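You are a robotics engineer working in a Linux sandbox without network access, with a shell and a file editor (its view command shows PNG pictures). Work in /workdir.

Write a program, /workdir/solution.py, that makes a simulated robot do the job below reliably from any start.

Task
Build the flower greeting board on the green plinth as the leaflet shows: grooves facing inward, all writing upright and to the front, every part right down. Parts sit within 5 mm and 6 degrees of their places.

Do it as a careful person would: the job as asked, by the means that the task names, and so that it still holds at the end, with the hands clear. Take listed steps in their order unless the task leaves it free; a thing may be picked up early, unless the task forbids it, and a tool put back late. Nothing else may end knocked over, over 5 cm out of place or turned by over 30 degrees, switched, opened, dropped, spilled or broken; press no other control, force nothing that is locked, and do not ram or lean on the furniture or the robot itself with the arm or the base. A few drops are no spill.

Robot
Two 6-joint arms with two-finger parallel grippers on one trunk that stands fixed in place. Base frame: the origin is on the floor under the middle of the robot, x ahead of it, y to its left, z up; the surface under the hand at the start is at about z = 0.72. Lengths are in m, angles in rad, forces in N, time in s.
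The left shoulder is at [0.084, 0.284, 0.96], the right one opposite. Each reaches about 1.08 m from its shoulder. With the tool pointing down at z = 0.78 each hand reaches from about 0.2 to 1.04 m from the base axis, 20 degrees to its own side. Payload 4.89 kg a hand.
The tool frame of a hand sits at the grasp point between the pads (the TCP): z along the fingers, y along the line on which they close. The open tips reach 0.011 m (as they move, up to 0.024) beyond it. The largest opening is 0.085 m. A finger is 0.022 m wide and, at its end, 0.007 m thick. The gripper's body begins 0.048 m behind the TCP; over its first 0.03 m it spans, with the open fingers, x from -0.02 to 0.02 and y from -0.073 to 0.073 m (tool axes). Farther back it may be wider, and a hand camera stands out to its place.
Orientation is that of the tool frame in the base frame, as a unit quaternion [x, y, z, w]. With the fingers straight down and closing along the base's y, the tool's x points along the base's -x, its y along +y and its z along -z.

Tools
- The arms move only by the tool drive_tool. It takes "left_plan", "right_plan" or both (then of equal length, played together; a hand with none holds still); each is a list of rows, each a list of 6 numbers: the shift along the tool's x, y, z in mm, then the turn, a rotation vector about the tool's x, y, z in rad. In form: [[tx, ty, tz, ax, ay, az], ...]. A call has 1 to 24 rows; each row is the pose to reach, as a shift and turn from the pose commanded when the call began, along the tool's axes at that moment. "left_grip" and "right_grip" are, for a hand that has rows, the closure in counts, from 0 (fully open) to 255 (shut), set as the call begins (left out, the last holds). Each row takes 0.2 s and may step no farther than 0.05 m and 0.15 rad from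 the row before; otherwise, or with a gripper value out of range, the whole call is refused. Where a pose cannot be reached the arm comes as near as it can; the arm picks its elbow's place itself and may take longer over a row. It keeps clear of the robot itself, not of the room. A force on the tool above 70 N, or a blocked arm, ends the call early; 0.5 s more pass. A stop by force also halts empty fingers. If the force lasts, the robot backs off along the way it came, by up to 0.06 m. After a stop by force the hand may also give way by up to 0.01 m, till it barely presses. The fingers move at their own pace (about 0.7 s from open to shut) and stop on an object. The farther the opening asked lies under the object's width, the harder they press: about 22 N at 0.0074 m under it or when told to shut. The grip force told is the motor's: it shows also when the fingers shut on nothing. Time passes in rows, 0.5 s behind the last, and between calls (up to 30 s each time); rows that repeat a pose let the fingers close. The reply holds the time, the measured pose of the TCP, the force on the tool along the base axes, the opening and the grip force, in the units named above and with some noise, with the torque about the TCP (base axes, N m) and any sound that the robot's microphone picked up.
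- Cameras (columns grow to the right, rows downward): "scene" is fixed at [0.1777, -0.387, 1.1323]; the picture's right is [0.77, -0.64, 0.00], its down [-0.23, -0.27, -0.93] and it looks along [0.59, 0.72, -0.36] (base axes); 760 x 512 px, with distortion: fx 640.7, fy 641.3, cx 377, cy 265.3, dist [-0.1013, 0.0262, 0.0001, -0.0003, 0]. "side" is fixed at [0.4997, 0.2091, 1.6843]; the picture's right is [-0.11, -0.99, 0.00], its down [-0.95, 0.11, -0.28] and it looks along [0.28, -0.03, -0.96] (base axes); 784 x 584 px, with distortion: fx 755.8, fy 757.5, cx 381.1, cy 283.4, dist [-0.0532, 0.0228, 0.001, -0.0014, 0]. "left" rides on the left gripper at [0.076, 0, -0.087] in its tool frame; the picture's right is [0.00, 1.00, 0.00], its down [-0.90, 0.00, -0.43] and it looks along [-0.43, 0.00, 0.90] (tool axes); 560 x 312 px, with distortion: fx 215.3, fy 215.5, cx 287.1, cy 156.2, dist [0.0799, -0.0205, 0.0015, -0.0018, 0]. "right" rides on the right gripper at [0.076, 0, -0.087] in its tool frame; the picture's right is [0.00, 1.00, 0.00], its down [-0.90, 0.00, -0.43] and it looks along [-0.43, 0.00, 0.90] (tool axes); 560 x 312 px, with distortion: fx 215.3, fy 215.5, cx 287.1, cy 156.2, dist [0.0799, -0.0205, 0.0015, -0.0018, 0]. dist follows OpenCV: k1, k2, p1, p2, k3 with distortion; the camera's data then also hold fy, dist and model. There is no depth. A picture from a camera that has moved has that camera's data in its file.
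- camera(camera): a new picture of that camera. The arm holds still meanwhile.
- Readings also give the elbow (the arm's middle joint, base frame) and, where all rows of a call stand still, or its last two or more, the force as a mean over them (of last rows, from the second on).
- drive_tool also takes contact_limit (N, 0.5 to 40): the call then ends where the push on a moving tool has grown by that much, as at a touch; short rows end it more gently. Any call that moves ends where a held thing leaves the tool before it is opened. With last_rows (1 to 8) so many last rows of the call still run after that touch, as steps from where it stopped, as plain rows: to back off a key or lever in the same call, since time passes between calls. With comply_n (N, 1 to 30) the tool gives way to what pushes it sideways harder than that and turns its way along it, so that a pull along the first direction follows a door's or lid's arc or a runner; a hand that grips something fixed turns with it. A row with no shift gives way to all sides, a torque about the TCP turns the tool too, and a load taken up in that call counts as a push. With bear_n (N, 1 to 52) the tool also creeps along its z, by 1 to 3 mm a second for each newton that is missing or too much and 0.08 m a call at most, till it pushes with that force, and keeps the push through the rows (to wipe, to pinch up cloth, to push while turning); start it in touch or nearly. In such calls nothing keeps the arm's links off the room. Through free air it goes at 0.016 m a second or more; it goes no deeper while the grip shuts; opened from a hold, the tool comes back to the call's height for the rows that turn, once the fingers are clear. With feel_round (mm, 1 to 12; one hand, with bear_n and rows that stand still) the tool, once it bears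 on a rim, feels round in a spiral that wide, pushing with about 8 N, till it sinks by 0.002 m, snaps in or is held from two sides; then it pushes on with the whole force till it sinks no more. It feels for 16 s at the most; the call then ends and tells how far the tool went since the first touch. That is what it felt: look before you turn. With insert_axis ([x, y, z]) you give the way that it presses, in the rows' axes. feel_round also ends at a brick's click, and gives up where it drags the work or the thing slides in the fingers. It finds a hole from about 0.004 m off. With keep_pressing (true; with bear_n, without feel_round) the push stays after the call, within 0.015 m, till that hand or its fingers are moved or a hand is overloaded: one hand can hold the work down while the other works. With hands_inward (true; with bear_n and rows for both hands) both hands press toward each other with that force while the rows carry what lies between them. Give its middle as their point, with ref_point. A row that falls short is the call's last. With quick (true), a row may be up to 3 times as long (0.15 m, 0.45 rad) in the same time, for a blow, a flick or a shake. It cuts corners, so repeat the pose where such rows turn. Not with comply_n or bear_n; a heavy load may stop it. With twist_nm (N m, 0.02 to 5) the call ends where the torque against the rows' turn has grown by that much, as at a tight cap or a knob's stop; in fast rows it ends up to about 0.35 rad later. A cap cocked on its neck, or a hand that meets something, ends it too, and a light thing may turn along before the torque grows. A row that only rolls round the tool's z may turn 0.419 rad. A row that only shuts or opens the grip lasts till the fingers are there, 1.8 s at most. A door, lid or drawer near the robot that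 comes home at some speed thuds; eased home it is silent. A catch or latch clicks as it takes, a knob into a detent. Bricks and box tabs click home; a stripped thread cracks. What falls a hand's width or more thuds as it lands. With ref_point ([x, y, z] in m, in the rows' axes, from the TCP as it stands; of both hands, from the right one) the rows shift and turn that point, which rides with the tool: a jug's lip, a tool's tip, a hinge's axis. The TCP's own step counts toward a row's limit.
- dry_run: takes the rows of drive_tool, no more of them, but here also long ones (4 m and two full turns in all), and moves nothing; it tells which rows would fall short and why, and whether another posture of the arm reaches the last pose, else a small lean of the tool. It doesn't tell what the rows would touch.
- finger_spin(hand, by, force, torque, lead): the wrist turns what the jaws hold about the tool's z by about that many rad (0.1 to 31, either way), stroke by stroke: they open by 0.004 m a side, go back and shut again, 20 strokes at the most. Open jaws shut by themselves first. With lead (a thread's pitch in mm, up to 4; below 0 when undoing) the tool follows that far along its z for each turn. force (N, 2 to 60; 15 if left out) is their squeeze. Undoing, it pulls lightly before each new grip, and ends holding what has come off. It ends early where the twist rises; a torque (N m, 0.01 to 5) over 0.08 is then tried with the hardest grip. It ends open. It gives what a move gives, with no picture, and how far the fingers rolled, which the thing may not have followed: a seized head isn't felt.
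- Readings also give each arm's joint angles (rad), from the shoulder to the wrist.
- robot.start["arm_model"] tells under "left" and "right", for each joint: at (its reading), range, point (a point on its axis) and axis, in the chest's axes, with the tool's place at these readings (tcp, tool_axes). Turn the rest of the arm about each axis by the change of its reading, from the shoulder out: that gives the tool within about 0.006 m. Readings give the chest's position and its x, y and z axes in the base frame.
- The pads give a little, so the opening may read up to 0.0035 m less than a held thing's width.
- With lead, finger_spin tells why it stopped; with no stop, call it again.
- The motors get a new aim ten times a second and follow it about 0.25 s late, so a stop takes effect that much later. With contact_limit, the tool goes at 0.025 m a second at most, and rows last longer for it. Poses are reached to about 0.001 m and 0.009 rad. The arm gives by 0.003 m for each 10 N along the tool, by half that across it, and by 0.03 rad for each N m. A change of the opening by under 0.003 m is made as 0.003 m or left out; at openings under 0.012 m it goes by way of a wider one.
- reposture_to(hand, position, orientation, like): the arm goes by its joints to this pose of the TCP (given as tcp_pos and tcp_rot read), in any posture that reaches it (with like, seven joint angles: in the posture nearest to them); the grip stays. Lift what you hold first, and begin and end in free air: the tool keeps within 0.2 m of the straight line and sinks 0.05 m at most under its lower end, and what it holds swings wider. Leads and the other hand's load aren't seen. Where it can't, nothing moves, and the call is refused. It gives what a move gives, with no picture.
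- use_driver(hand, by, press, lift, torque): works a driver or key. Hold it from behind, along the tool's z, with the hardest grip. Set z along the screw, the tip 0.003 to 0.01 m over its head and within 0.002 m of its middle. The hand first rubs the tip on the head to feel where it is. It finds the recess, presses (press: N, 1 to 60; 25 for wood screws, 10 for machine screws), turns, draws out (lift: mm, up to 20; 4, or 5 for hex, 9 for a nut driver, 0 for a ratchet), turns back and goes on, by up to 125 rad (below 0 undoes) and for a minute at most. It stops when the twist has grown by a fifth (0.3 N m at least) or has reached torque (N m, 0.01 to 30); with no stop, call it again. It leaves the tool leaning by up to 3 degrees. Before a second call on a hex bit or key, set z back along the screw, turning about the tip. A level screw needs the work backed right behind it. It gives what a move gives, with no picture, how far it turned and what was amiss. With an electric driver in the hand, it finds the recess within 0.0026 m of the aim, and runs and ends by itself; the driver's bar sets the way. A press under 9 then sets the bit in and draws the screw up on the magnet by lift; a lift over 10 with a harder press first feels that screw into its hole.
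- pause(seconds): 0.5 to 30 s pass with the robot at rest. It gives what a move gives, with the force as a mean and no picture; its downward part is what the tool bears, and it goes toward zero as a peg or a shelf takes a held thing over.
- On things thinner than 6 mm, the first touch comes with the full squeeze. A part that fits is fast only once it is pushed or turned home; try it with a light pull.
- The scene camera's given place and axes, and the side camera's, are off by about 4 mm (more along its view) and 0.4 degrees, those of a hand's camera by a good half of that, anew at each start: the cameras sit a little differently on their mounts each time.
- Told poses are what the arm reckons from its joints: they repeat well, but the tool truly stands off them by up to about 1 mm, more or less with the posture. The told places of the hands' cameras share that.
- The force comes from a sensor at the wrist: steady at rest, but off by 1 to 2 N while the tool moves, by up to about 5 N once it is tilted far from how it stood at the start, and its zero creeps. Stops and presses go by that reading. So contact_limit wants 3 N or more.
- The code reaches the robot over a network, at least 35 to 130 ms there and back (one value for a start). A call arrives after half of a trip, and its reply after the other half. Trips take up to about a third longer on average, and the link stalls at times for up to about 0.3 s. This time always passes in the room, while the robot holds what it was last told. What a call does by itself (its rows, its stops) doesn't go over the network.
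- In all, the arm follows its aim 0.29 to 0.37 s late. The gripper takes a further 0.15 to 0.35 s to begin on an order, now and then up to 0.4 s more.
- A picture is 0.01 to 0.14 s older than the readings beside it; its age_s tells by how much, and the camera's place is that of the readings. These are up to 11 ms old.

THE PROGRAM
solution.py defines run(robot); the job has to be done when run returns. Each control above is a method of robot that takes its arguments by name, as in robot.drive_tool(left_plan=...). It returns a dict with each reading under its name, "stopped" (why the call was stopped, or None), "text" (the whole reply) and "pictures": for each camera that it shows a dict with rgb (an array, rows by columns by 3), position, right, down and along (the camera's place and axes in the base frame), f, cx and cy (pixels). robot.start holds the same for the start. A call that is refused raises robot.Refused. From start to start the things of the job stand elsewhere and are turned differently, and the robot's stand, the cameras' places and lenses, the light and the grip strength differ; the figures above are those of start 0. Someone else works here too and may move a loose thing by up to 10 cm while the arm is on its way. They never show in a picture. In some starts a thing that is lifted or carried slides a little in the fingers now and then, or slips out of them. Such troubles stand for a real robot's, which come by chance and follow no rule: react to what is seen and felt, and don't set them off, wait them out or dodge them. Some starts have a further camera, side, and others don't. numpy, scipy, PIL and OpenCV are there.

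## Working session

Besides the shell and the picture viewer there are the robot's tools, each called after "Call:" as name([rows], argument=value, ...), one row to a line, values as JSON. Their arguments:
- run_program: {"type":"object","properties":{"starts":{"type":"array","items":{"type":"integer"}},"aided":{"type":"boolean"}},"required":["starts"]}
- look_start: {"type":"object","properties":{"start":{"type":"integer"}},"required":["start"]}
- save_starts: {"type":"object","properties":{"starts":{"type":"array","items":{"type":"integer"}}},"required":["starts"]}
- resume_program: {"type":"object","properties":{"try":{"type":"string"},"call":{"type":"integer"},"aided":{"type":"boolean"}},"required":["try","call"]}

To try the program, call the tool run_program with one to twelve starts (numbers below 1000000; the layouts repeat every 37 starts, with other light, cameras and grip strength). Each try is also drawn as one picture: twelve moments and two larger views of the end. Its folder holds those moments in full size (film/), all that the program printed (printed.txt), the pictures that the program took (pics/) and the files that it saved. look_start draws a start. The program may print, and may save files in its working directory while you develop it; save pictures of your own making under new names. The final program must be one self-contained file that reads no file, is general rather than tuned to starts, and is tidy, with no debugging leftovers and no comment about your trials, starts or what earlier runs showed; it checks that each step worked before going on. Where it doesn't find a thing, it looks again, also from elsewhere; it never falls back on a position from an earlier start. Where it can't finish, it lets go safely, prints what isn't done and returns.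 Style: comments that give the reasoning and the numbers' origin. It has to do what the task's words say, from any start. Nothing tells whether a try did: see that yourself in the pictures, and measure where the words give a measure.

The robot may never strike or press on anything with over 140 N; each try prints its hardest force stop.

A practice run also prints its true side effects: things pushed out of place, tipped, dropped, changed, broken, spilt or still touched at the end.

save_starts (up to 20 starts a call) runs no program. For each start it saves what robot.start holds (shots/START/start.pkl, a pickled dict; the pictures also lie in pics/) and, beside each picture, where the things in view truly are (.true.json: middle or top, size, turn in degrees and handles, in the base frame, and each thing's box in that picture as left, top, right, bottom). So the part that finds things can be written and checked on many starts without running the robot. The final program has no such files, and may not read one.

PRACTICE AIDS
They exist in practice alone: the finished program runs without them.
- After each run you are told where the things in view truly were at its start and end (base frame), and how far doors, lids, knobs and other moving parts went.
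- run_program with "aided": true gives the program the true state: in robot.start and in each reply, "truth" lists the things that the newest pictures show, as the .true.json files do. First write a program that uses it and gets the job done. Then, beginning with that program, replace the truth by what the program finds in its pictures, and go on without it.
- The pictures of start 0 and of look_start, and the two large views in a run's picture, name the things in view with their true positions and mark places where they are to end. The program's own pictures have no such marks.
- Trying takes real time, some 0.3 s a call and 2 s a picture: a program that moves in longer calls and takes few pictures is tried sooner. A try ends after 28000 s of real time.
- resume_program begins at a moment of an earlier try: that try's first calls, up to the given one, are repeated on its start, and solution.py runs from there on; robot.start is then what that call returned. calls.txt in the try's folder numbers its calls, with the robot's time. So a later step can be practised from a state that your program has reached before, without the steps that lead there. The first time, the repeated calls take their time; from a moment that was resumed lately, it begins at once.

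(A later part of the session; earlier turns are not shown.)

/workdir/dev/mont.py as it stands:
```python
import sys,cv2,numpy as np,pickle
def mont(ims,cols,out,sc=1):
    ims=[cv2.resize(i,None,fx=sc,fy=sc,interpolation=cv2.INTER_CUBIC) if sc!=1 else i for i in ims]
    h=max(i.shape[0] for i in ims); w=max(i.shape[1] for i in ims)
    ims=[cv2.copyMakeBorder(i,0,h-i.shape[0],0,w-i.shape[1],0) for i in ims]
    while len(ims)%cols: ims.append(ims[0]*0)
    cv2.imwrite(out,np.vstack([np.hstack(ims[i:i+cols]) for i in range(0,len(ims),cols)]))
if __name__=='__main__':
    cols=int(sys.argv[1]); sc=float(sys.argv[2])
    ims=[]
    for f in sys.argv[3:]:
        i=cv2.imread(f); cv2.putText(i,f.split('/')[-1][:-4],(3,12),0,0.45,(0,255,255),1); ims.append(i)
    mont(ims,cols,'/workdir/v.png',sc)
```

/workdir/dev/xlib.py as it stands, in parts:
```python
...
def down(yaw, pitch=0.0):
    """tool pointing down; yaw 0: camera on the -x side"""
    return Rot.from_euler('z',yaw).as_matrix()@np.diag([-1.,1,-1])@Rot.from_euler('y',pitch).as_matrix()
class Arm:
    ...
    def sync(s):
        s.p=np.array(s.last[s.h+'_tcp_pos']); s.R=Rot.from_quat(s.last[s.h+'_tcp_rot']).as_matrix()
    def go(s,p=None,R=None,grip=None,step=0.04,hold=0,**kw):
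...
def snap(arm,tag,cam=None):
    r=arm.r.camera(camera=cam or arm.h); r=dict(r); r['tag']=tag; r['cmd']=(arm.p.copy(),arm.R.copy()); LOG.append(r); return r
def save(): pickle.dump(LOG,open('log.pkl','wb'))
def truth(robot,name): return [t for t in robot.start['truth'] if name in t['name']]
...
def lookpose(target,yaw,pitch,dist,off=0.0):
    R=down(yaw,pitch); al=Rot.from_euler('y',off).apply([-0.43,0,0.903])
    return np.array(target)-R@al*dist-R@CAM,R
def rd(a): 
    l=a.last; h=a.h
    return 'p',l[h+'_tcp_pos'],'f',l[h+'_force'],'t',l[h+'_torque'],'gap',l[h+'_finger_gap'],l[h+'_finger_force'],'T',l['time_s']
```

View /workdir/v.png

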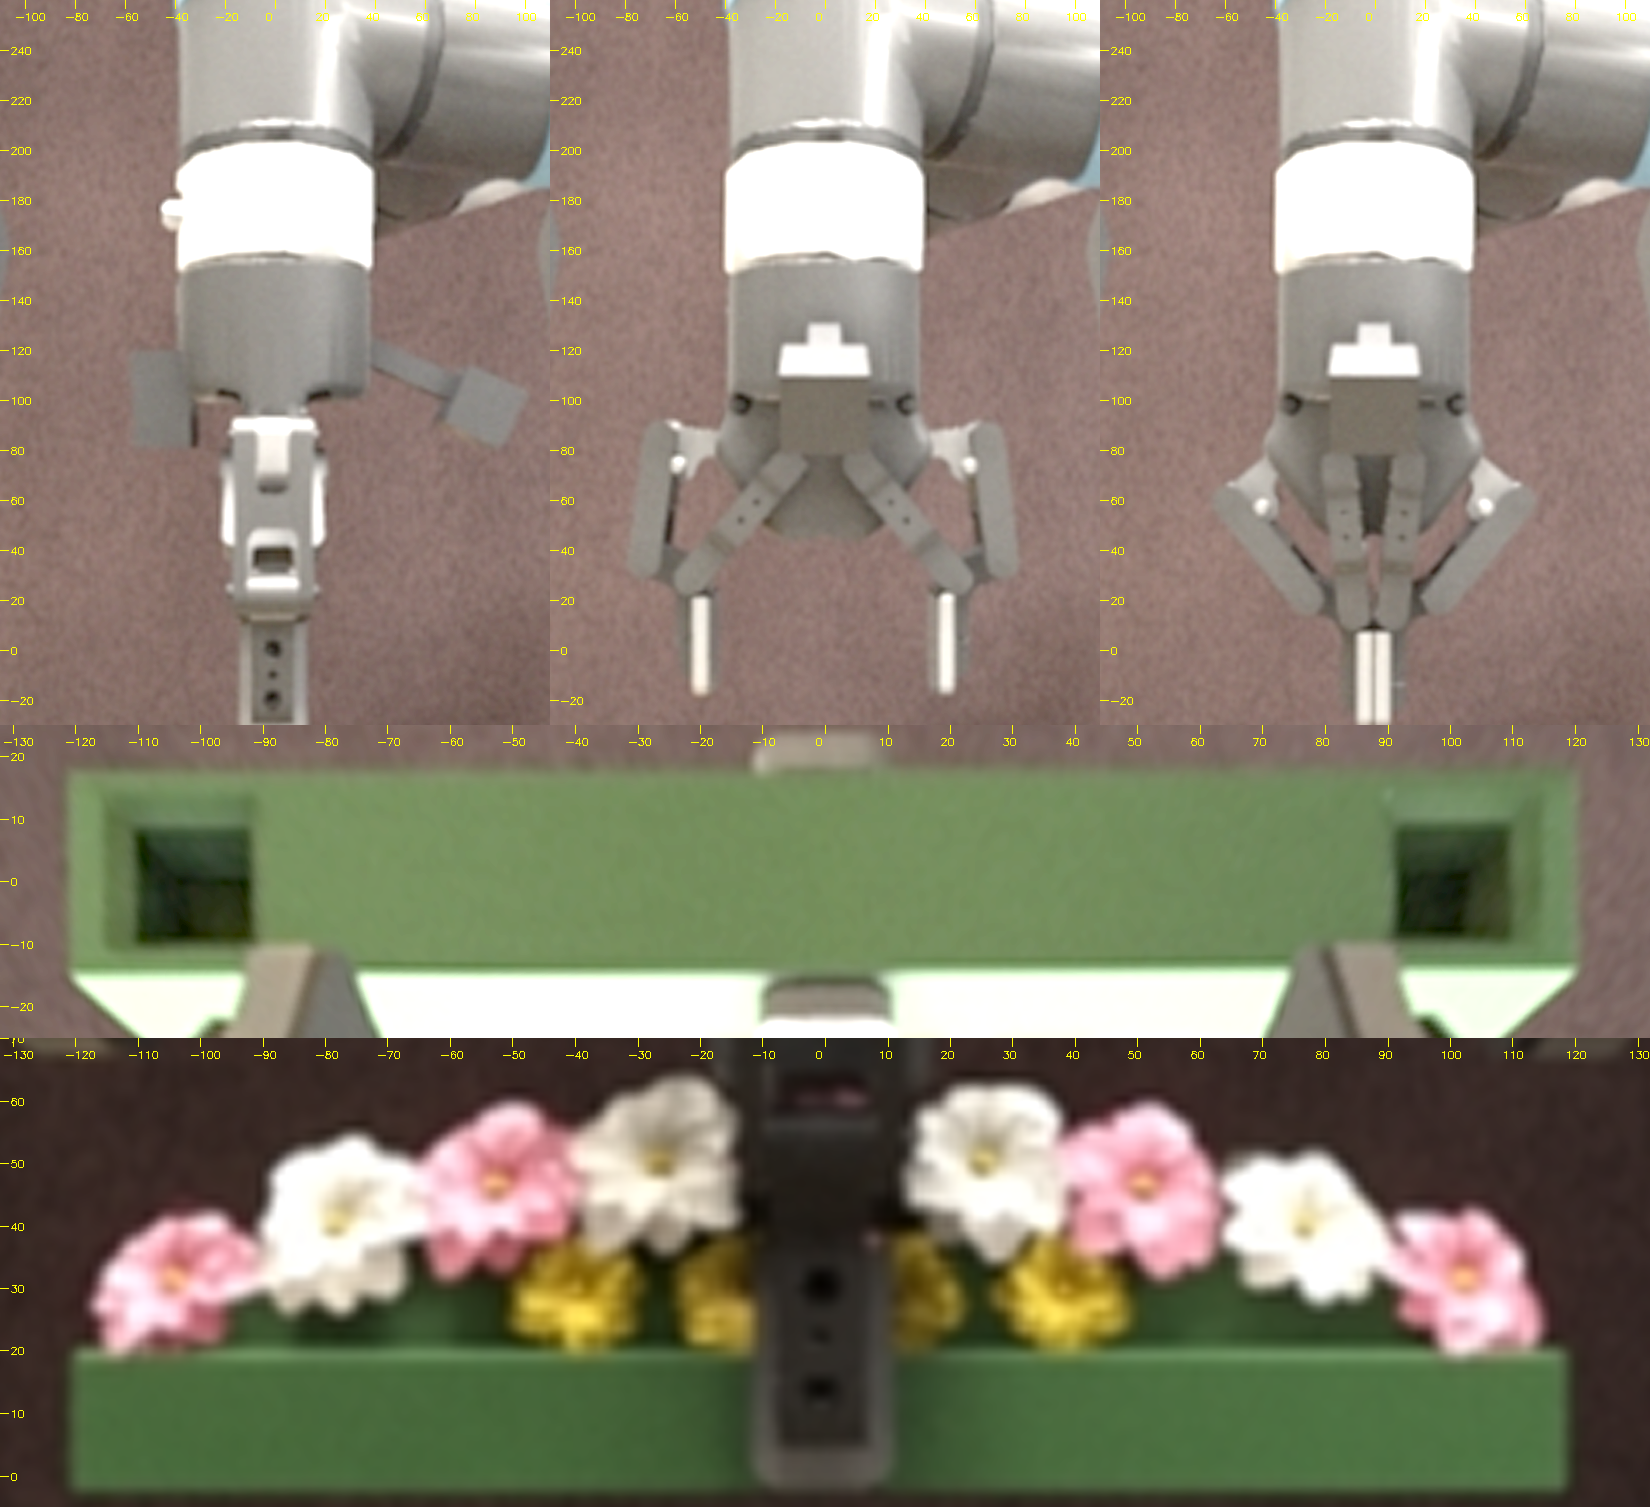

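```bash
cd /workdir; cat dev/xlib.py > solution.py; cat >> solution.py <<'E'
def run(robot):
    L=Arm(robot,'left'); R=Arm(robot,'right')
    R.go([0.45,-0.5,1.1])
    def sn(a,tag,cam=None):
        a.go(hold=1); r=snap(a,tag,cam); r['read']={k:v for k,v in a.last.items() if k not in('truth','pictures')}; return r
    def tr(r,n): return [t for t in r['truth'] if n in t['name']]
    def short(r,n): return [(t['centre'],t['yaw'],t['tilt'],t['foot_top_z']) for t in tr(r,n)]
    st={}
    def upd(r):
        t=tr(r,'plinth')
        if t: st['c']=np.array(t[0]['centre']); st['a']=np.radians(t[0]['yaw'])
    def P(x,y,z):
        a=st['a']; return np.array([st['c'][0]+x*np.cos(a)-y*np.sin(a),st['c'][1]+x*np.sin(a)+y*np.cos(a),z])
    upd(robot.start)
    def seat(z,tag):
        p=L.p.copy(); p[2]=z
        for k in range(3):
            r=L.go(p,step=0.004,contact_limit=8); print(tag,rd(L))
            if not r['stopped']: break
            break
        L.go(hold=4,bear_n=15); print(tag,'bear',rd(L)); L.sync()
    L.go([0.76,0.22,0.85]); upd(sn(L,'pl')); L.go([0.76,0.22,1.0])
    for sy,side in ((-0.015,-1),(-0.095,1)):
        L.go([0.735,sy,1.0],down(0),grip=130); L.go([0.735,sy,0.94]); sn(L,'post')
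        L.go([0.735,sy,0.891]); L.go(grip=255,hold=4); print('grip',rd(L))
        L.go([0.735,sy,0.93],step=0.01,contact_limit=30); print('lift',rd(L)); L.go([0.735,sy,1.08]); upd(sn(L,'postheld'))
        Q=down(st['a']+np.pi/2-side*np.pi/2)
        L.go(P(side*0.1,0.019,1.08),Q); L.go(P(side*0.1,0.019,0.925)); r=sn(L,'postover'); upd(r)
        L.go(P(side*0.1,0.019,0.925),down(st['a']+np.pi/2-side*np.pi/2))
        seat(0.88,'post'); L.go(grip=130,hold=3); L.go(L.p+[0,0,0.05]); r=sn(L,'postin'); upd(r); print(short(r,'post'),short(r,'plinth'))
        L.go(L.p+[0,0,0.06])
    for x,n in ((0.618,'red'),(0.682,'blue')):
        L.go([x,0.405,1.0],down(np.pi/2),grip=180); L.go([x,0.405,0.84]); sn(L,n)
        L.go([x,0.405,0.786]); L.go(grip=255,hold=4); print('grip',rd(L))
        L.go([x,0.405,0.82],step=0.01,contact_limit=30); print('lift',rd(L)); L.go([x,0.405,1.0]); upd(sn(L,n+'held'))
        L.go(P(0,0.019,1.0),down(st['a']+np.pi));  L.go(P(0,0.019,0.97)); r=sn(L,n+'over'); print(short(r,'post'))
        seat(0.94,n); 
        if L.p[2]<0.95: seat(0.79 if n=='red' else 0.86,n)
        L.go(grip=180,hold=3); L.go([L.p[0],L.p[1],0.96]); r=sn(L,n+'in'); upd(r); print(short(r,n+' lett'),short(r,'post'),short(r,'plinth'))
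        L.go([L.p[0],L.p[1],1.0])
    L.go([0.65,0.127,1.0],down(np.radians(86)),grip=60); L.go([0.65,0.127,0.83]); r=sn(L,'crown'); t=tr(r,'crown')[0]; c=t['centre']
    L.go([c[0],c[1],0.83],down(np.radians(t['yaw']%180))); L.go([c[0],c[1],0.747]); L.go(grip=255,hold=4); L.go([c[0],c[1],1.0]); upd(sn(L,'crownheld'))
    L.go(P(0,0.019,1.0),down(st['a']+np.pi));  L.go(P(0,0.019,0.935)); r=sn(L,'crownover')
    seat(0.89,'crown'); L.go(grip=80,hold=3); L.go([L.p[0],L.p[1],1.05]); r=sn(L,'crownin'); upd(r); print(short(r,'crown'),short(r,'post'),short(r,'plinth'))
    for t,side in zip(sorted(truth(robot,'posy'),key=lambda t:t['centre'][0]),(-1,1)):
        c=t['centre']; Q=down(-0.9,-0.5)
        L.go([c[0],c[1],1.05],Q,grip=60); L.go(np.array([c[0],c[1],0.766])-Q[:,2]*0.08); r=sn(L,'posy'); print(short(r,'posy'))
        c=min(tr(r,'posy'),key=lambda u:np.linalg.norm(np.array(u['centre'])-c))['centre']
        g=np.array([c[0],c[1],0.766])-Q[:,2]*0.008
        L.go(g-Q[:,2]*0.05); L.go(g); sn(L,'posy'); L.go(grip=255,hold=5); print('grip',rd(L)); L.go(g+[0,0,0.05]); r=sn(L,'posyheld'); print(short(r,'posy'))
        L.go(g+[0,0,0.27]); Q=down(st['a']+np.pi/2,-0.5)
        L.go(P(side*0.088,-0.08,1.03),Q); L.go(P(side*0.088,-0.08,0.83)); L.go(P(side*0.088,-0.029,0.805)-Q[:,2]*0.008); r=sn(L,'posyover'); print(short(r,'posy'))
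        seat(0.765,'posy'); L.go(grip=80,hold=3); L.go(L.p-Q[:,2]*0.08); r=sn(L,'posyin'); print(short(r,'posy'),short(r,'plinth')); L.go([L.p[0],L.p[1],1.05])
    Q=down(0,-0.5); g=np.array([0.62,-0.055,0.757])-Q[:,2]*0.012
    L.go([0.57,-0.055,1.05],Q,grip=0); L.go(g-Q[:,2]*0.08); sn(L,'card'); L.go(g); sn(L,'card'); L.go(grip=85,hold=5); print('grip',rd(L)); L.go(g+[0,0,0.1]); sn(L,'cardheld')
    Q=down(st['a']+np.pi/2,-0.5); L.go(P(0,-0.08,0.86),Q); L.go(P(0,-0.031,0.79)-Q[:,2]*0.012); sn(L,'cardover')
    seat(0.76,'card'); L.go(grip=0,hold=3); L.go(L.p-Q[:,2]*0.08); r=sn(L,'cardin'); print(short(r,'card'),short(r,'plinth'))
    p,Q=lookpose(P(0,0,0.82),st['a']+np.pi/2,-0.6,0.28); L.go(p,Q); sn(L,'end')
    save()
E
```

```text
(no output)
```

Call:
run_program(starts=[0], aided=true)

```text
start 0: the program ran to its end; ended at 266 s after 190 calls; force stops 0; side effects: none; picture: runs/005_start0/film.png
truly, at the start (base frame, m): green plinth middle [0.76, 0.22, 0.734], turned -86.0 degrees; red lettered panel middle [0.618, 0.405, 0.759], turned -90.0 degrees; blue lettered panel middle [0.682, 0.405, 0.759], turned -90.0 degrees; gold grooved post middle [0.735, -0.015, 0.812], turned -180.0 degrees; yellow posy middle [0.802, 0.005, 0.748], turned -14.0 degrees; gold grooved post middle [0.735, -0.095, 0.812], turned -180.0 degrees; yellow posy middle [0.868, -0.002, 0.748], turned -126.0 degrees; pink flower crown middle [0.65, 0.127, 0.751], turned 86.0 degrees; white name card middle [0.62, -0.055, 0.745], turned -90.0 degrees; narrow pink petal cup middle [0.695, -0.192, 0.749], turned -90.0 degrees; sleeve with two leaves middle [0.695, -0.275, 0.747], turned -90.0 degrees; stem with a brass nut middle [0.777, -0.192,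 0.772], turned -90.0 degrees; wide red petal cup middle [0.777, -0.28, 0.747], turned -90.0 degrees; pale green calyx middle [0.695, -0.362, 0.738], turned -90.0 degrees; cream light bud middle [0.777, -0.36, 0.752], turned -90.0 degrees; white battery with a red end middle [0.62, -0.445, 0.733], turned -90.0 degrees
truly, at the end (base frame, m): green plinth middle [0.76, 0.219, 0.734], turned -86.0 degrees; red lettered panel middle [0.78, 0.222, 0.781], turned -86.0 degrees; blue lettered panel middle [0.78, 0.222, 0.847], turned -86.0 degrees; gold grooved post middle [0.772, 0.321, 0.812], turned -86.0 degrees; yellow posy middle [0.725, 0.305, 0.756], turned 41.0 degrees; gold grooved post middle [0.787, 0.121, 0.812], turned 94.0 degrees; yellow posy middle [0.903, -0.023, 0.742], turned -137.0 degrees; pink flower crown middle [0.78, 0.221, 0.914], turned 94.0 degrees; white name card middle [0.731, 0.217, 0.758], turned -86.0 degrees; flower board leaflet middle [0.975, 0.27, 0.853], turned -91.0 degrees; white battery with a red end middle [0.62, -0.535, 0.733], turned -90.0 degrees; white battery with a red end middle [0.62, -0.445, 0.733], turned -90.0 degrees; clear dome middle [0.68, -0.735, 0.813], turned -90.0 degrees; narrow pink petal cup middle [0.695, -0.192, 0.749], turned -90.0 degrees
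.002, 0.748], -126.0, 0, [0.72, 0.776])]
stopped stopped in row 6 (left hand): the force on the tool changed by as much as was asked; the commanded pose now lies on the row's line, as far along as the tool got
posy ('p', [0.72, 0.305, 0.7922], 'f', [0.3, -0.1, -0.3], 't', [0.01, -0.1, -0.09], 'gap', 0.0341, 21.6, 'T', 193.1)
posy bear ('p', [0.7242, 0.3049, 0.78], 'f', [-5.6, 0.0, 2.3], 't', [-0.03, 0.02, -0.08], 'gap', 0.0341, 21.6, 'T', 194.8)
[([0.727, 0.306, 0.756], 39.0, 1, [0.728, 0.784]), ([0.868, -0.002, 0.748], -126.0, 0, [0.72, 0.776])] [([0.76, 0.22, 0.734], -86.0, 0, [0.72, 0.748])]
stopped stopped in row 6 (left hand): the arm was blocked (hand on something outside); the commanded pose is now the measured one
[([0.727, 0.306, 0.756], 39.0, 1, [0.728, 0.784]), ([0.868, -0.002, 0.748], -126.0, 0, [0.72, 0.776])]
stopped stopped in row 2 (left hand): the arm was blocked (hand on something outside); the commanded pose is now the measured one
grip ('p', [0.8691, -0.0033, 0.7759], 'f', [-0.4, 0.2, -0.4], 't', [-0.01, -0.09, -0.06], 'gap', 0.0, 18.1, 'T', 214.8)
[([0.725, 0.305, 0.756], 41.0, 1, [0.728, 0.784]), ([0.903, -0.023, 0.742], -137.0, 108, [0.717, 0.767])]
[([0.725, 0.305, 0.756], 41.0, 0, [0.728, 0.784]), ([0.903, -0.023, 0.742], -137.0, 108, [0.717, 0.767])]
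stopped stopped in row 11 (left hand): the force on the tool changed by as much as was asked; the commanded pose now lies on the row's line, as far along as the tool got
posy ('p', [0.7375, 0.1252, 0.7738], 'f', [-0.5, 0.1, 0.4], 't', [-0.02, -0.07, -0.08], 'gap', 0.0, 17.5, 'T', 229.2)
posy bear ('p', [0.7384, 0.1252, 0.7737], 'f', [-8.7, 3.4, 12.3], 't', [0.04, 0.11, -0.08], 'gap', 0.0, 11.9, 'T', 230.9)
[([0.725, 0.305, 0.756], 41.0, 0, [0.728, 0.784]), ([0.903, -0.023, 0.742], -137.0, 108, [0.717, 0.767])] [([0.759, 0.219, 0.734], -86.0, 0, [0.72, 0.748])]
grip ('p', [0.6161, -0.0552, 0.7627], 'f', [-0.8, 0.3, 0.0], 't', [-0.03, -0.12, -0.08], 'gap', 0.064, 20.4, 'T', 248.2)
stopped stopped in row 8 (left hand): the force on the tool changed by as much as was asked; the commanded pose now lies on the row's line, as far along as the tool got
card ('p', [0.7257, 0.2173, 0.7757], 'f', [0.3, 0.4, 0.3], 't', [-0.02, -0.04, -0.11], 'gap', 0.064, 21.1, 'T', 257.2)
card bear ('p', [0.7269, 0.2174, 0.7751], 'f', [-6.5, 1.3, 11.8], 't', [-0.05, 0.08, -0.07], 'gap', 0.064, 21.8, 'T', 258.9)
[([0.731, 0.217, 0.758], -86.0, 5, [0.738, 0.778])] [([0.76, 0.219, 0.734], -86.0, 0, [0.72, 0.748])]
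```

```bash
cd /workdir; sed 's/: the force on the tool changed by as much as was asked; the commanded pose now lies on the row.s line, as far along as the tool got/ FORCE/; s/[]['"'"'(),]//g' runs/005_start0/printed.txt | head -42 | cut -c1-230; python3 - <<'E'
import sys; sys.path.insert(0,'dev')
from mont import *
L=pickle.load(open('runs/005_start0/log.pkl','rb'))
print([(i,l['tag']) for i,l in enumerate(L)])
def im(i): return list(L[i]['pictures'].values())[0]['rgb'][...,::-1].copy()
mont([im(i) for i in [3,8,11,12,16,19,23,25,32,33,35,37]],3,'v.png')
E
```

```text
grip p 0.7351 -0.015 0.8913 f -0.1 -0.2 0.2 t -0.02 0.01 0.01 gap 0.018 21.5 T 16.0
lift p 0.7349 -0.0149 0.9303 f 0.0 0.0 -0.3 t 0.02 0.02 -0.03 gap 0.018 21.7 T 18.3
stopped stopped in row 12 left hand FORCE
post p 0.7728 0.3213 0.891 f 0.9 0.2 0.8 t 0.0 -0.2 0.02 gap 0.018 22.2 T 30.7
post bear p 0.7727 0.3213 0.89 f 0.4 0.6 13.6 t -0.02 -0.07 0.02 gap 0.018 21.4 T 32.4
0.774 0.321 0.813 -86.0 0 0.726 0.899 0.735 -0.095 0.812 -180.0 0 0.726 0.899 0.76 0.22 0.734 -86.0 0 0.72 0.748
grip p 0.7354 -0.0954 0.8829 f 0.2 0.1 0.4 t -0.03 0.0 0.03 gap 0.018 21.2 T 47.3
lift p 0.7355 -0.0953 0.9221 f 0.0 -0.1 -0.2 t 0.01 0.01 -0.03 gap 0.018 22.1 T 49.5
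stopped stopped in row 12 left hand FORCE
post p 0.7866 0.1218 0.8828 f 0.9 -0.1 1.2 t -0.03 -0.17 -0.01 gap 0.018 22.0 T 62.0
post bear p 0.7866 0.1216 0.8825 f 0.9 1.4 14.4 t -0.04 0.0 -0.02 gap 0.018 21.8 T 63.8
0.774 0.321 0.812 -86.0 0 0.726 0.899 0.787 0.121 0.812 94.0 0 0.726 0.899 0.76 0.22 0.734 -86.0 0 0.72 0.748
grip p 0.6171 0.4052 0.7794 f 3.8 0.6 0.4 t -0.02 -0.22 0.06 gap 0.0053 18.7 T 80.9
lift p 0.6163 0.4052 0.8135 f 0.0 0.1 -0.3 t 0.0 0.0 -0.01 gap 0.0048 19.2 T 82.9
0.774 0.321 0.812 -86.0 0 0.726 0.899 0.787 0.121 0.812 94.0 0 0.726 0.899
red p 0.7788 0.2212 0.9326 f 0.2 0.5 0.3 t -0.11 0.03 0.0 gap 0.0048 18.9 T 92.3
red bear p 0.7785 0.2214 0.9027 f 0.0 0.3 0.5 t -0.08 -0.07 0.03 gap 0.0048 19.1 T 94.0
stopped stopped in row 4 left hand FORCE
red p 0.7787 0.2212 0.8073 f 3.9 -1.4 1.3 t 0.03 -0.2 0.01 gap 0.0048 19.6 T 100.8
red bear p 0.779 0.2213 0.8073 f 2.7 0.8 14.7 t 0.04 -0.09 0.02 gap 0.0048 19.7 T 102.5
0.78 0.221 0.781 -86.0 0 0.748 0.814 0.773 0.321 0.812 -86.0 0 0.726 0.899 0.787 0.121 0.812 94.0 0 0.726 0.899 0.76 0.22 0.734 -86.0 0 0.72 0.748
grip p 0.6811 0.4052 0.7792 f 2.4 0.1 0.4 t -0.04 -0.15 -0.02 gap 0.0048 19.1 T 116.9
lift p 0.6804 0.4053 0.8127 f 0.1 0.2 0.1 t -0.03 0.01 -0.03 gap 0.0048 19.6 T 119.0
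0.773 0.321 0.812 -86.0 0 0.726 0.899 0.787 0.121 0.812 94.0 0 0.726 0.899
blue p 0.7789 0.2219 0.933 f -0.1 0.3 0.1 t -0.06 -0.03 0.01 gap 0.0048 19.3 T 129.9
blue bear p 0.7785 0.2217 0.9035 f -0.2 0.0 0.4 t 0.0 -0.04 0.0 gap 0.0048 18.8 T 131.7
stopped stopped in row 11 left hand FORCE
blue p 0.7792 0.2216 0.8669 f 0.0 0.1 2.0 t -0.04 -0.04 -0.01 gap 0.0048 19.3 T 134.7
blue bear p 0.779 0.2215 0.8668 f 0.1 0.8 13.6 t -0.03 -0.04 0.0 gap 0.0048 19.5 T 136.4
0.78 0.221 0.847 -86.0 1 0.814 0.88 0.773 0.321 0.812 -86.0 0 0.726 0.899 0.787 0.121 0.812 94.0 0 0.726 0.899 0.76 0.22 0.734 -86.0 0 0.72 0.748
stopped stopped in row 8 left hand FORCE
crown p 0.7793 0.2211 0.9111 f 0.3 -0.2 1.5 t 0.02 -0.01 0.02 gap 0.0319 21.9 T 160.3
crown bear p 0.7795 0.2216 0.9109 f -0.4 -1.1 15.1 t 0.01 -0.01 0.01 gap 0.0319 21.5 T 162.1
0.78 0.222 0.914 94.0 0 0.883 0.945 0.773 0.321 0.812 -86.0 0 0.726 0.899 0.787 0.121 0.812 94.0 0 0.726 0.899 0.76 0.22 0.734 -86.0 0 0.72 0.748
0.802 0.005 0.748 -14.0 0 0.72 0.776 0.868 -0.002 0.748 -126.0 0 0.72 0.776
grip p 0.7989 0.0078 0.766 f -1.0 0.5 -0.2 t -0.03 -0.14 0.01 gap 0.0341 21.8 T 180.3
0.802 0.004 0.798 -14.0 2 0.769 0.826 0.868 -0.002 0.748 -126.0 0 0.72 0.776
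0.723 0.306 0.786 41.0 2 0.758 0.815 0.868 -0.002 0.748 -126.0 0 0.72 0.776
stopped stopped in row 6 left hand FORCE
posy p 0.72 0.305 0.7922 f 0.3 -0.1 -0.3 t 0.01 -0.1 -0.09 gap 0.0341 21.6 T 193.1
posy bear p 0.7242 0.3049 0.78 f -5.6 0.0 2.3 t -0.03 0.02 -0.08 gap 0.0341 21.6 T 194.8
0.727 0.306 0.756 39.0 1 0.728 0.784 0.868 -0.002 0.748 -126.0 0 0.72 0.776 0.76 0.22 0.734 -86.0 0 0.72 0.748
[(0, 'pl'), (1, 'post'), (2, 'postheld'), (3, 'postover'), (4, 'postin'), (5, 'post'), (6, 'postheld'), (7, 'postover'), (8, 'postin'), (9, 'red'), (10, 'redheld'), (11, 'redover'), (12, 'redin'), (13, 'blue'), (14, 'blueheld'), (15, 'blueover'), (16, 'bluein'), (17, 'crown'), (18, 'crownheld'), (19, 'crownover'), (20, 'crownin'), (21, 'posy'), (22, 'posy'), (23, 'posyheld'), (24, 'posyover'), (25, 'posyin'), (26, 'posy'), (27, 'posy'), (28, 'posyheld'), (29, 'posyover'), (30, 'posyin'), (31, 'card'), (32, 'card'), (33, 'cardheld'), (34, 'cardover'), (35, 'cardin'), (36, 'end')]Traceback (most recent call last):
  File "<stdin>", line 6, in <module>
  File "<stdin>", line 5, in im
IndexError: list index out of range
```

View /workdir/v.png

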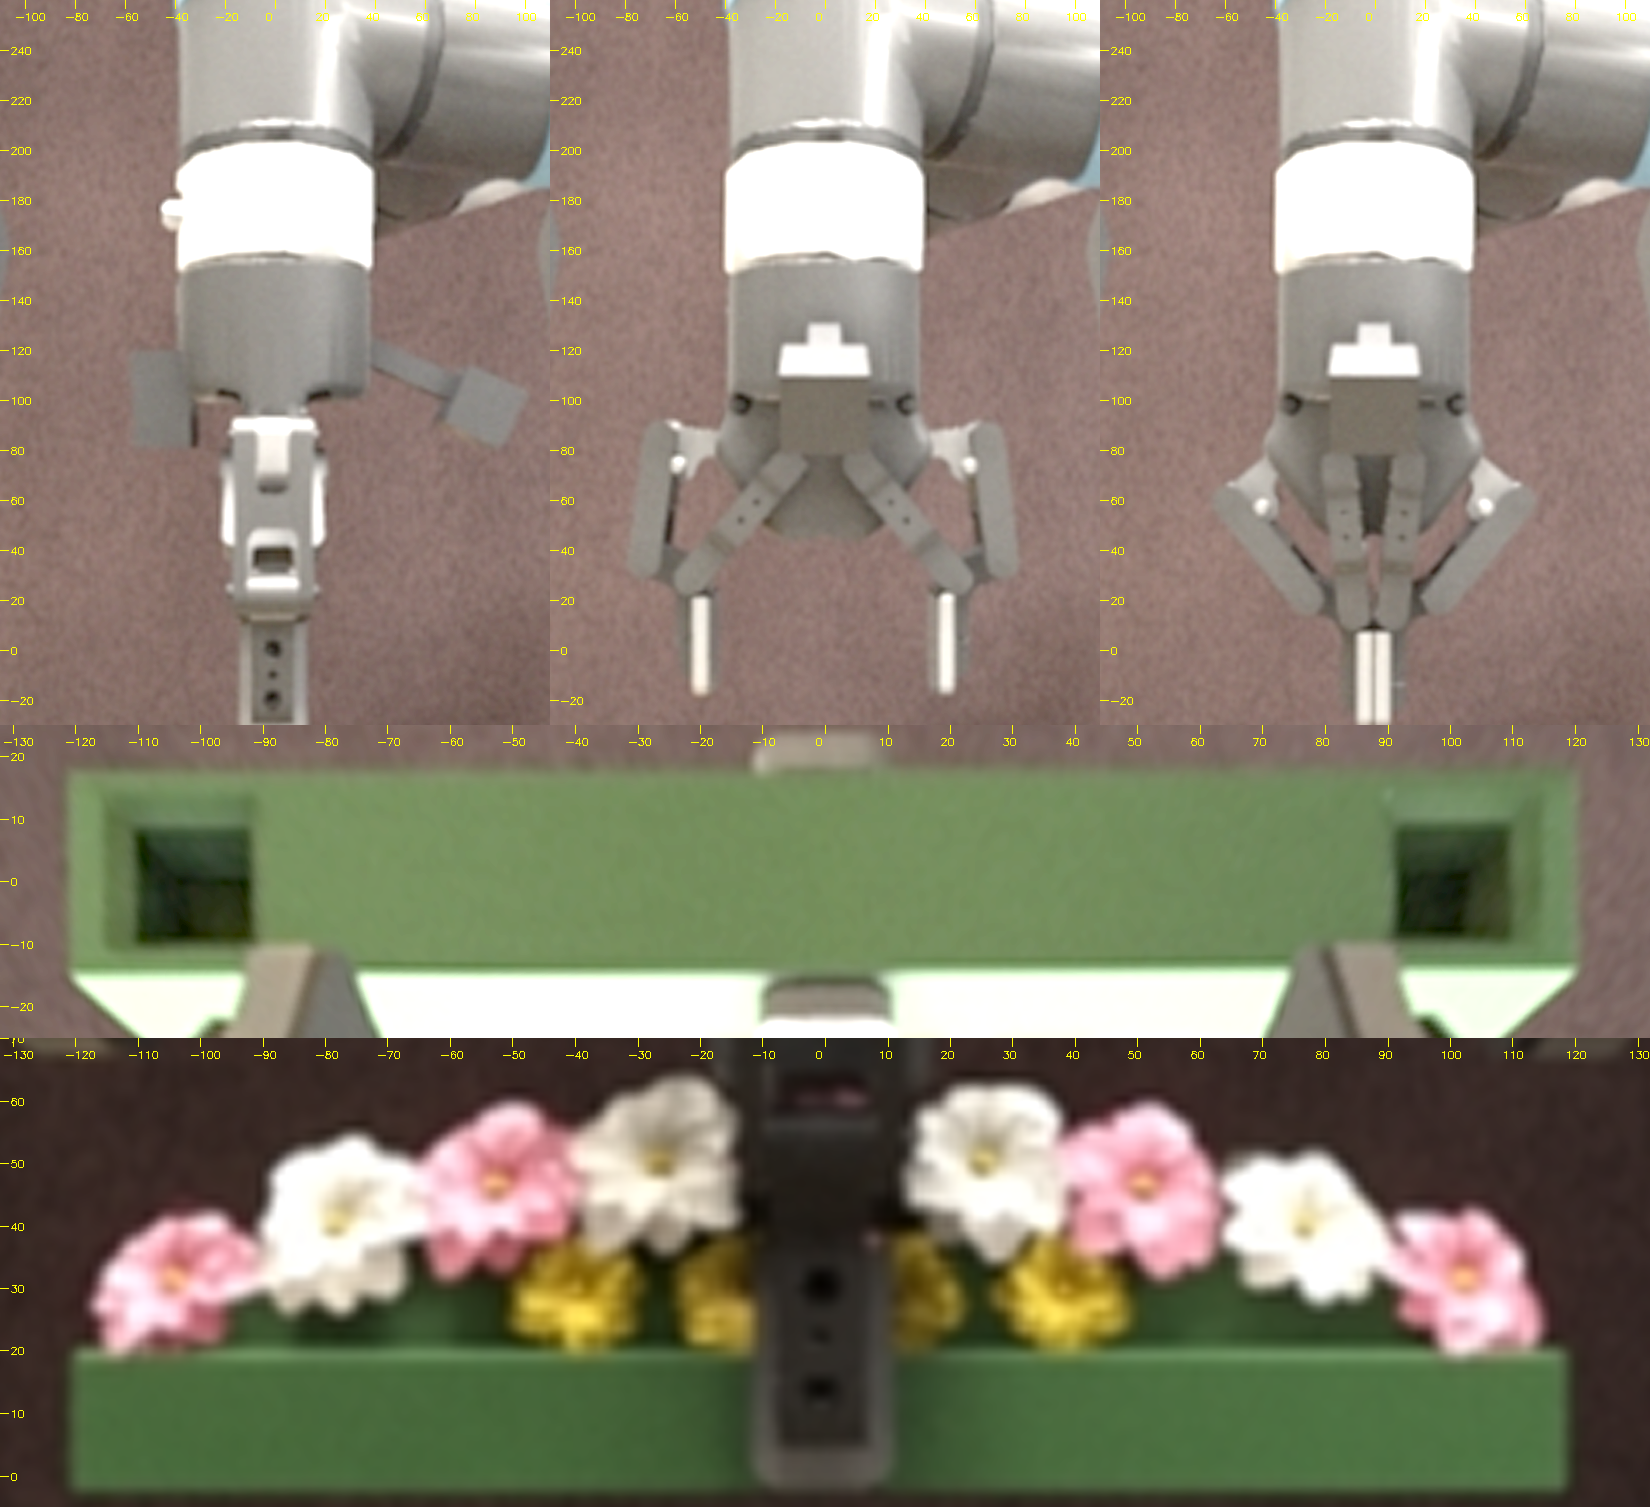

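```bash
cd /workdir; python3 - <<'E'
import sys; sys.path.insert(0,'dev')
from mont import *
L=pickle.load(open('runs/005_start0/log.pkl','rb'))
def im(i): return list(L[i]['pictures'].values())[0]['rgb'][...,::-1].copy()
mont([im(i) for i in [3,8,11,12,16,19,23,25,28,33,35,36]],3,'v.png')
E
```

```text
(no output)
```

View /workdir/v.png

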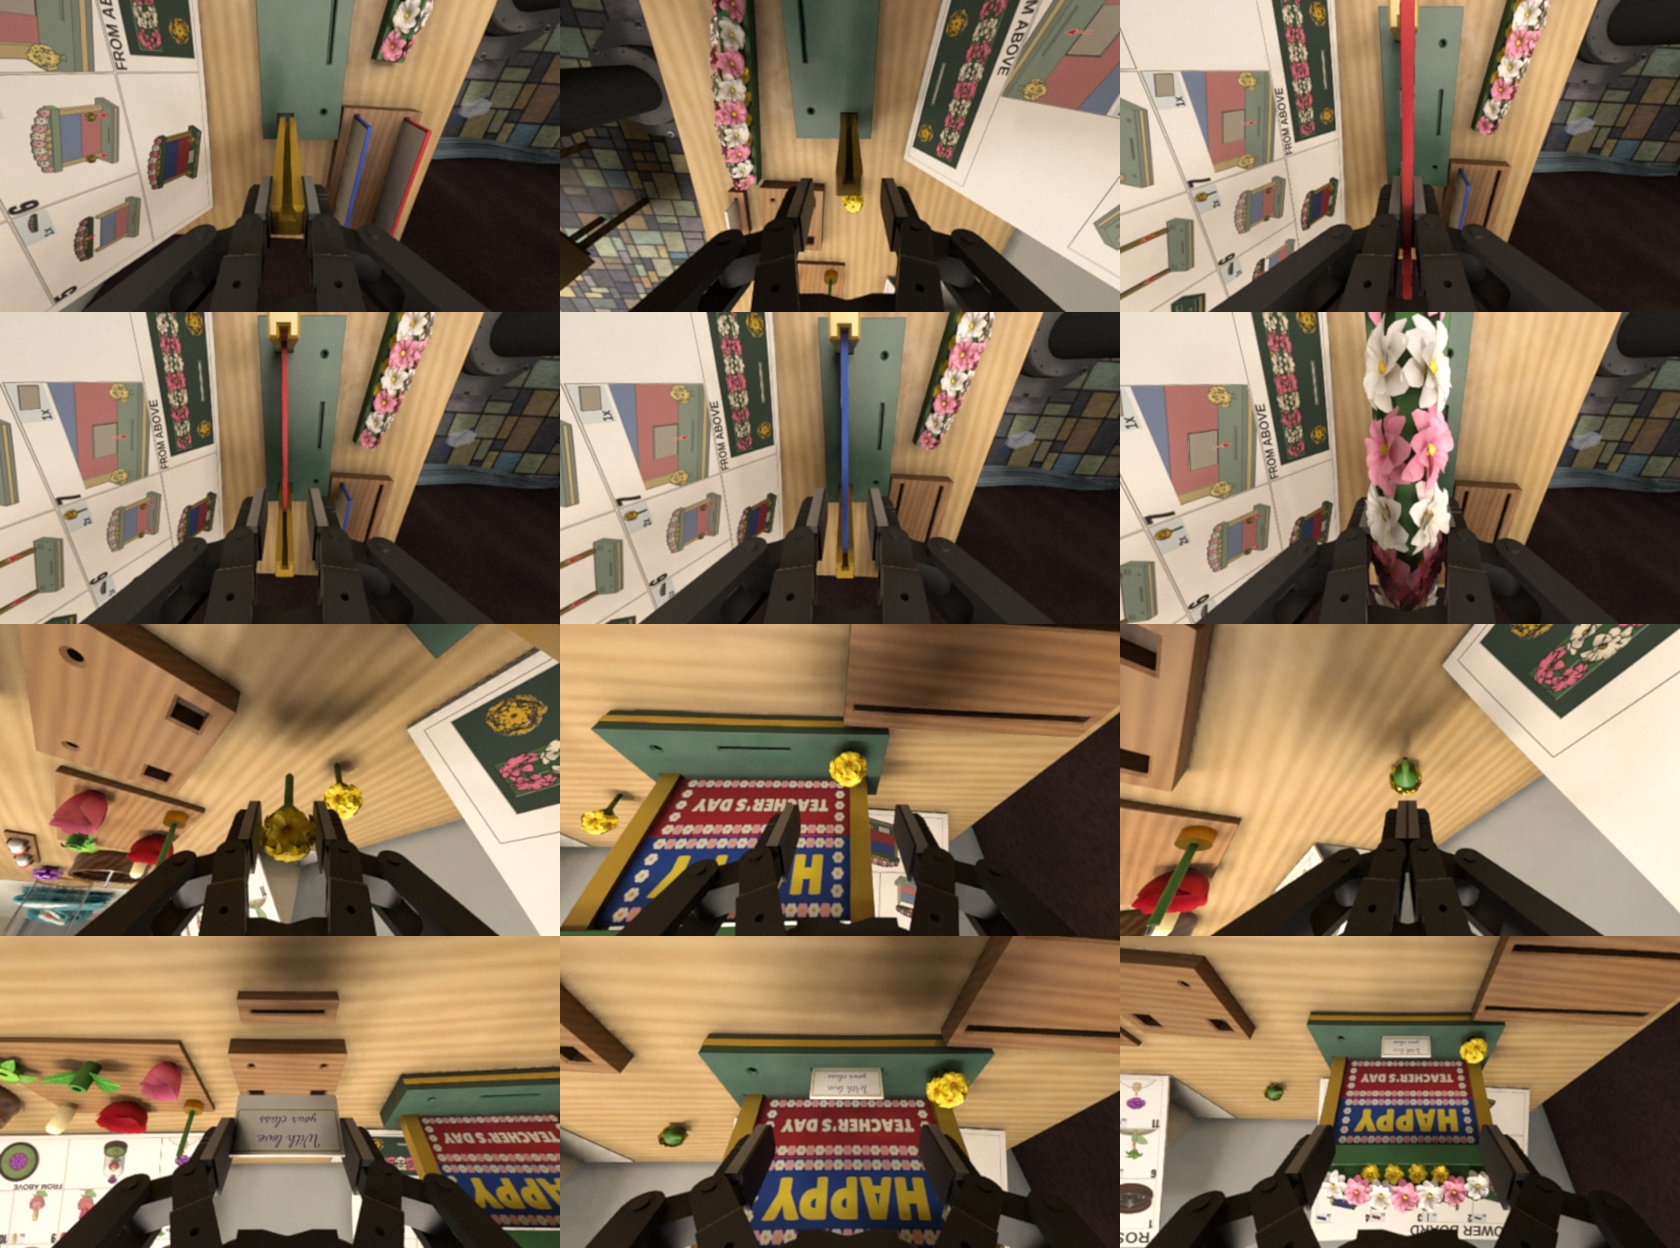

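```bash
cd /workdir
cat > dev/cols.py <<'E'
import sys; sys.path.insert(0,'/workdir/dev')
from cam import *
import glob
from scipy.spatial.transform import Rotation as Rot
def things(s):
    th={}
    for f in glob.glob(f'/workdir/shots/{s}/pics/*.true.json'):
        for t in json.load(open(f))['things']: th[(t['name'],tuple(t['centre']))]=t
    return list(th.values())
if __name__=='__main__':
    from mont import mont
    ims=[]
    for s in [1,4,6,9,14,16,21,23,24,27,29,35]:
        ims.append(cv2.imread(f'/workdir/shots/{s}/pics/000_{"left" if s not in (9,23,35) else "right"}.png'))
    mont(ims,3,'/workdir/v.png',0.9)
    for s in range(37):
        th=things(s); st=pickle.load(open(f'/workdir/shots/{s}/start.pkl','rb'))
        red=[t for t in th if 'red lett' in t['name']][0]; a=red['yaw']+90; R=Rot.from_euler('z',a,degrees=True).as_matrix()
        if s in (0,6,23,32):
            for t in th:
                print(s,t['name'],np.round(R.T@(np.array(t['centre'])-[*red['centre'][:2],0]),3),t['size'],t['yaw']-a,t['tilt']) if s==32 or 'leaf' in t['name'] and 'sleeve' not in t['name'] else None
        b=[t for t in th if 'blue lett' in t['name']][0]; assert b['yaw']==red['yaw'] and b['tilt']==0
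    print([(st['pictures']['left']['rgb'].shape[:2],round(st['pictures']['left']['f']),round(st['pictures']['right']['f'])) for st in [pickle.load(open(f'/workdir/shots/{s}/start.pkl','rb')) for s in range(0,37,3)]])
E
python3 dev/cols.py
```

```text
6 flower board leaflet [ 0.356 -0.101  0.853] [0.42, 0.193, 0.265] -93.0 0
32 green plinth [ 0.172 -0.179  0.734] [0.25, 0.1, 0.028] -86.0 0
32 red lettered panel [0.    0.    0.759] [0.192, 0.005, 0.066] -90.0 0
32 blue lettered panel [ 0.064 -0.     0.759] [0.192, 0.005, 0.066] -90.0 0
32 gold grooved post [ 0.117 -0.42   0.812] [0.018, 0.018, 0.173] 180.0 0
32 yellow posy [ 0.244 -0.507  0.748] [0.036, 0.034, 0.056] 63.0 0
32 gold grooved post [ 0.117 -0.5    0.812] [0.018, 0.018, 0.173] 180.0 0
32 yellow posy [ 0.062 -0.264  0.748] [0.036, 0.034, 0.056] 78.0 0
32 pink flower crown [-0.012 -0.278  0.751] [0.236, 0.032, 0.062] -100.0 0
32 white name card [ 0.002 -0.46   0.745] [0.064, 0.003, 0.04] -90.0 0
32 cream light bud [ 0.16  -0.765  0.752] [0.018, 0.018, 0.044] -90.0 0
32 rose lamp leaflet [ 0.366 -0.815  0.853] [0.42, 0.193, 0.265] -90.0 0
32 wide red petal cup [ 0.159 -0.685  0.747] [0.055, 0.055, 0.034] -90.0 0
32 pale green calyx [ 0.077 -0.767  0.738] [0.044, 0.046, 0.015] -90.0 0
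32 round lamp base [ 0.132 -0.894  0.745] [0.124, 0.124, 0.05] -90.0 0
32 sleeve with two leaves [ 0.078 -0.68   0.747] [0.082, 0.024, 0.034] -90.0 0
32 white battery with a red end [ 0.002 -0.851  0.733] [0.05, 0.014, 0.014] -90.0 0
[((312, 560), 215, 215), ((312, 560), 215, 215), ((312, 560), 215, 215), ((312, 560), 215, 215), ((312, 560), 215, 215), ((312, 560), 215, 215), ((312, 560), 215, 215), ((312, 560), 215, 215), ((312, 560), 215, 215), ((312, 560), 215, 215), ((312, 560), 215, 215), ((312, 560), 215, 215), ((312, 560), 215, 215)]
```

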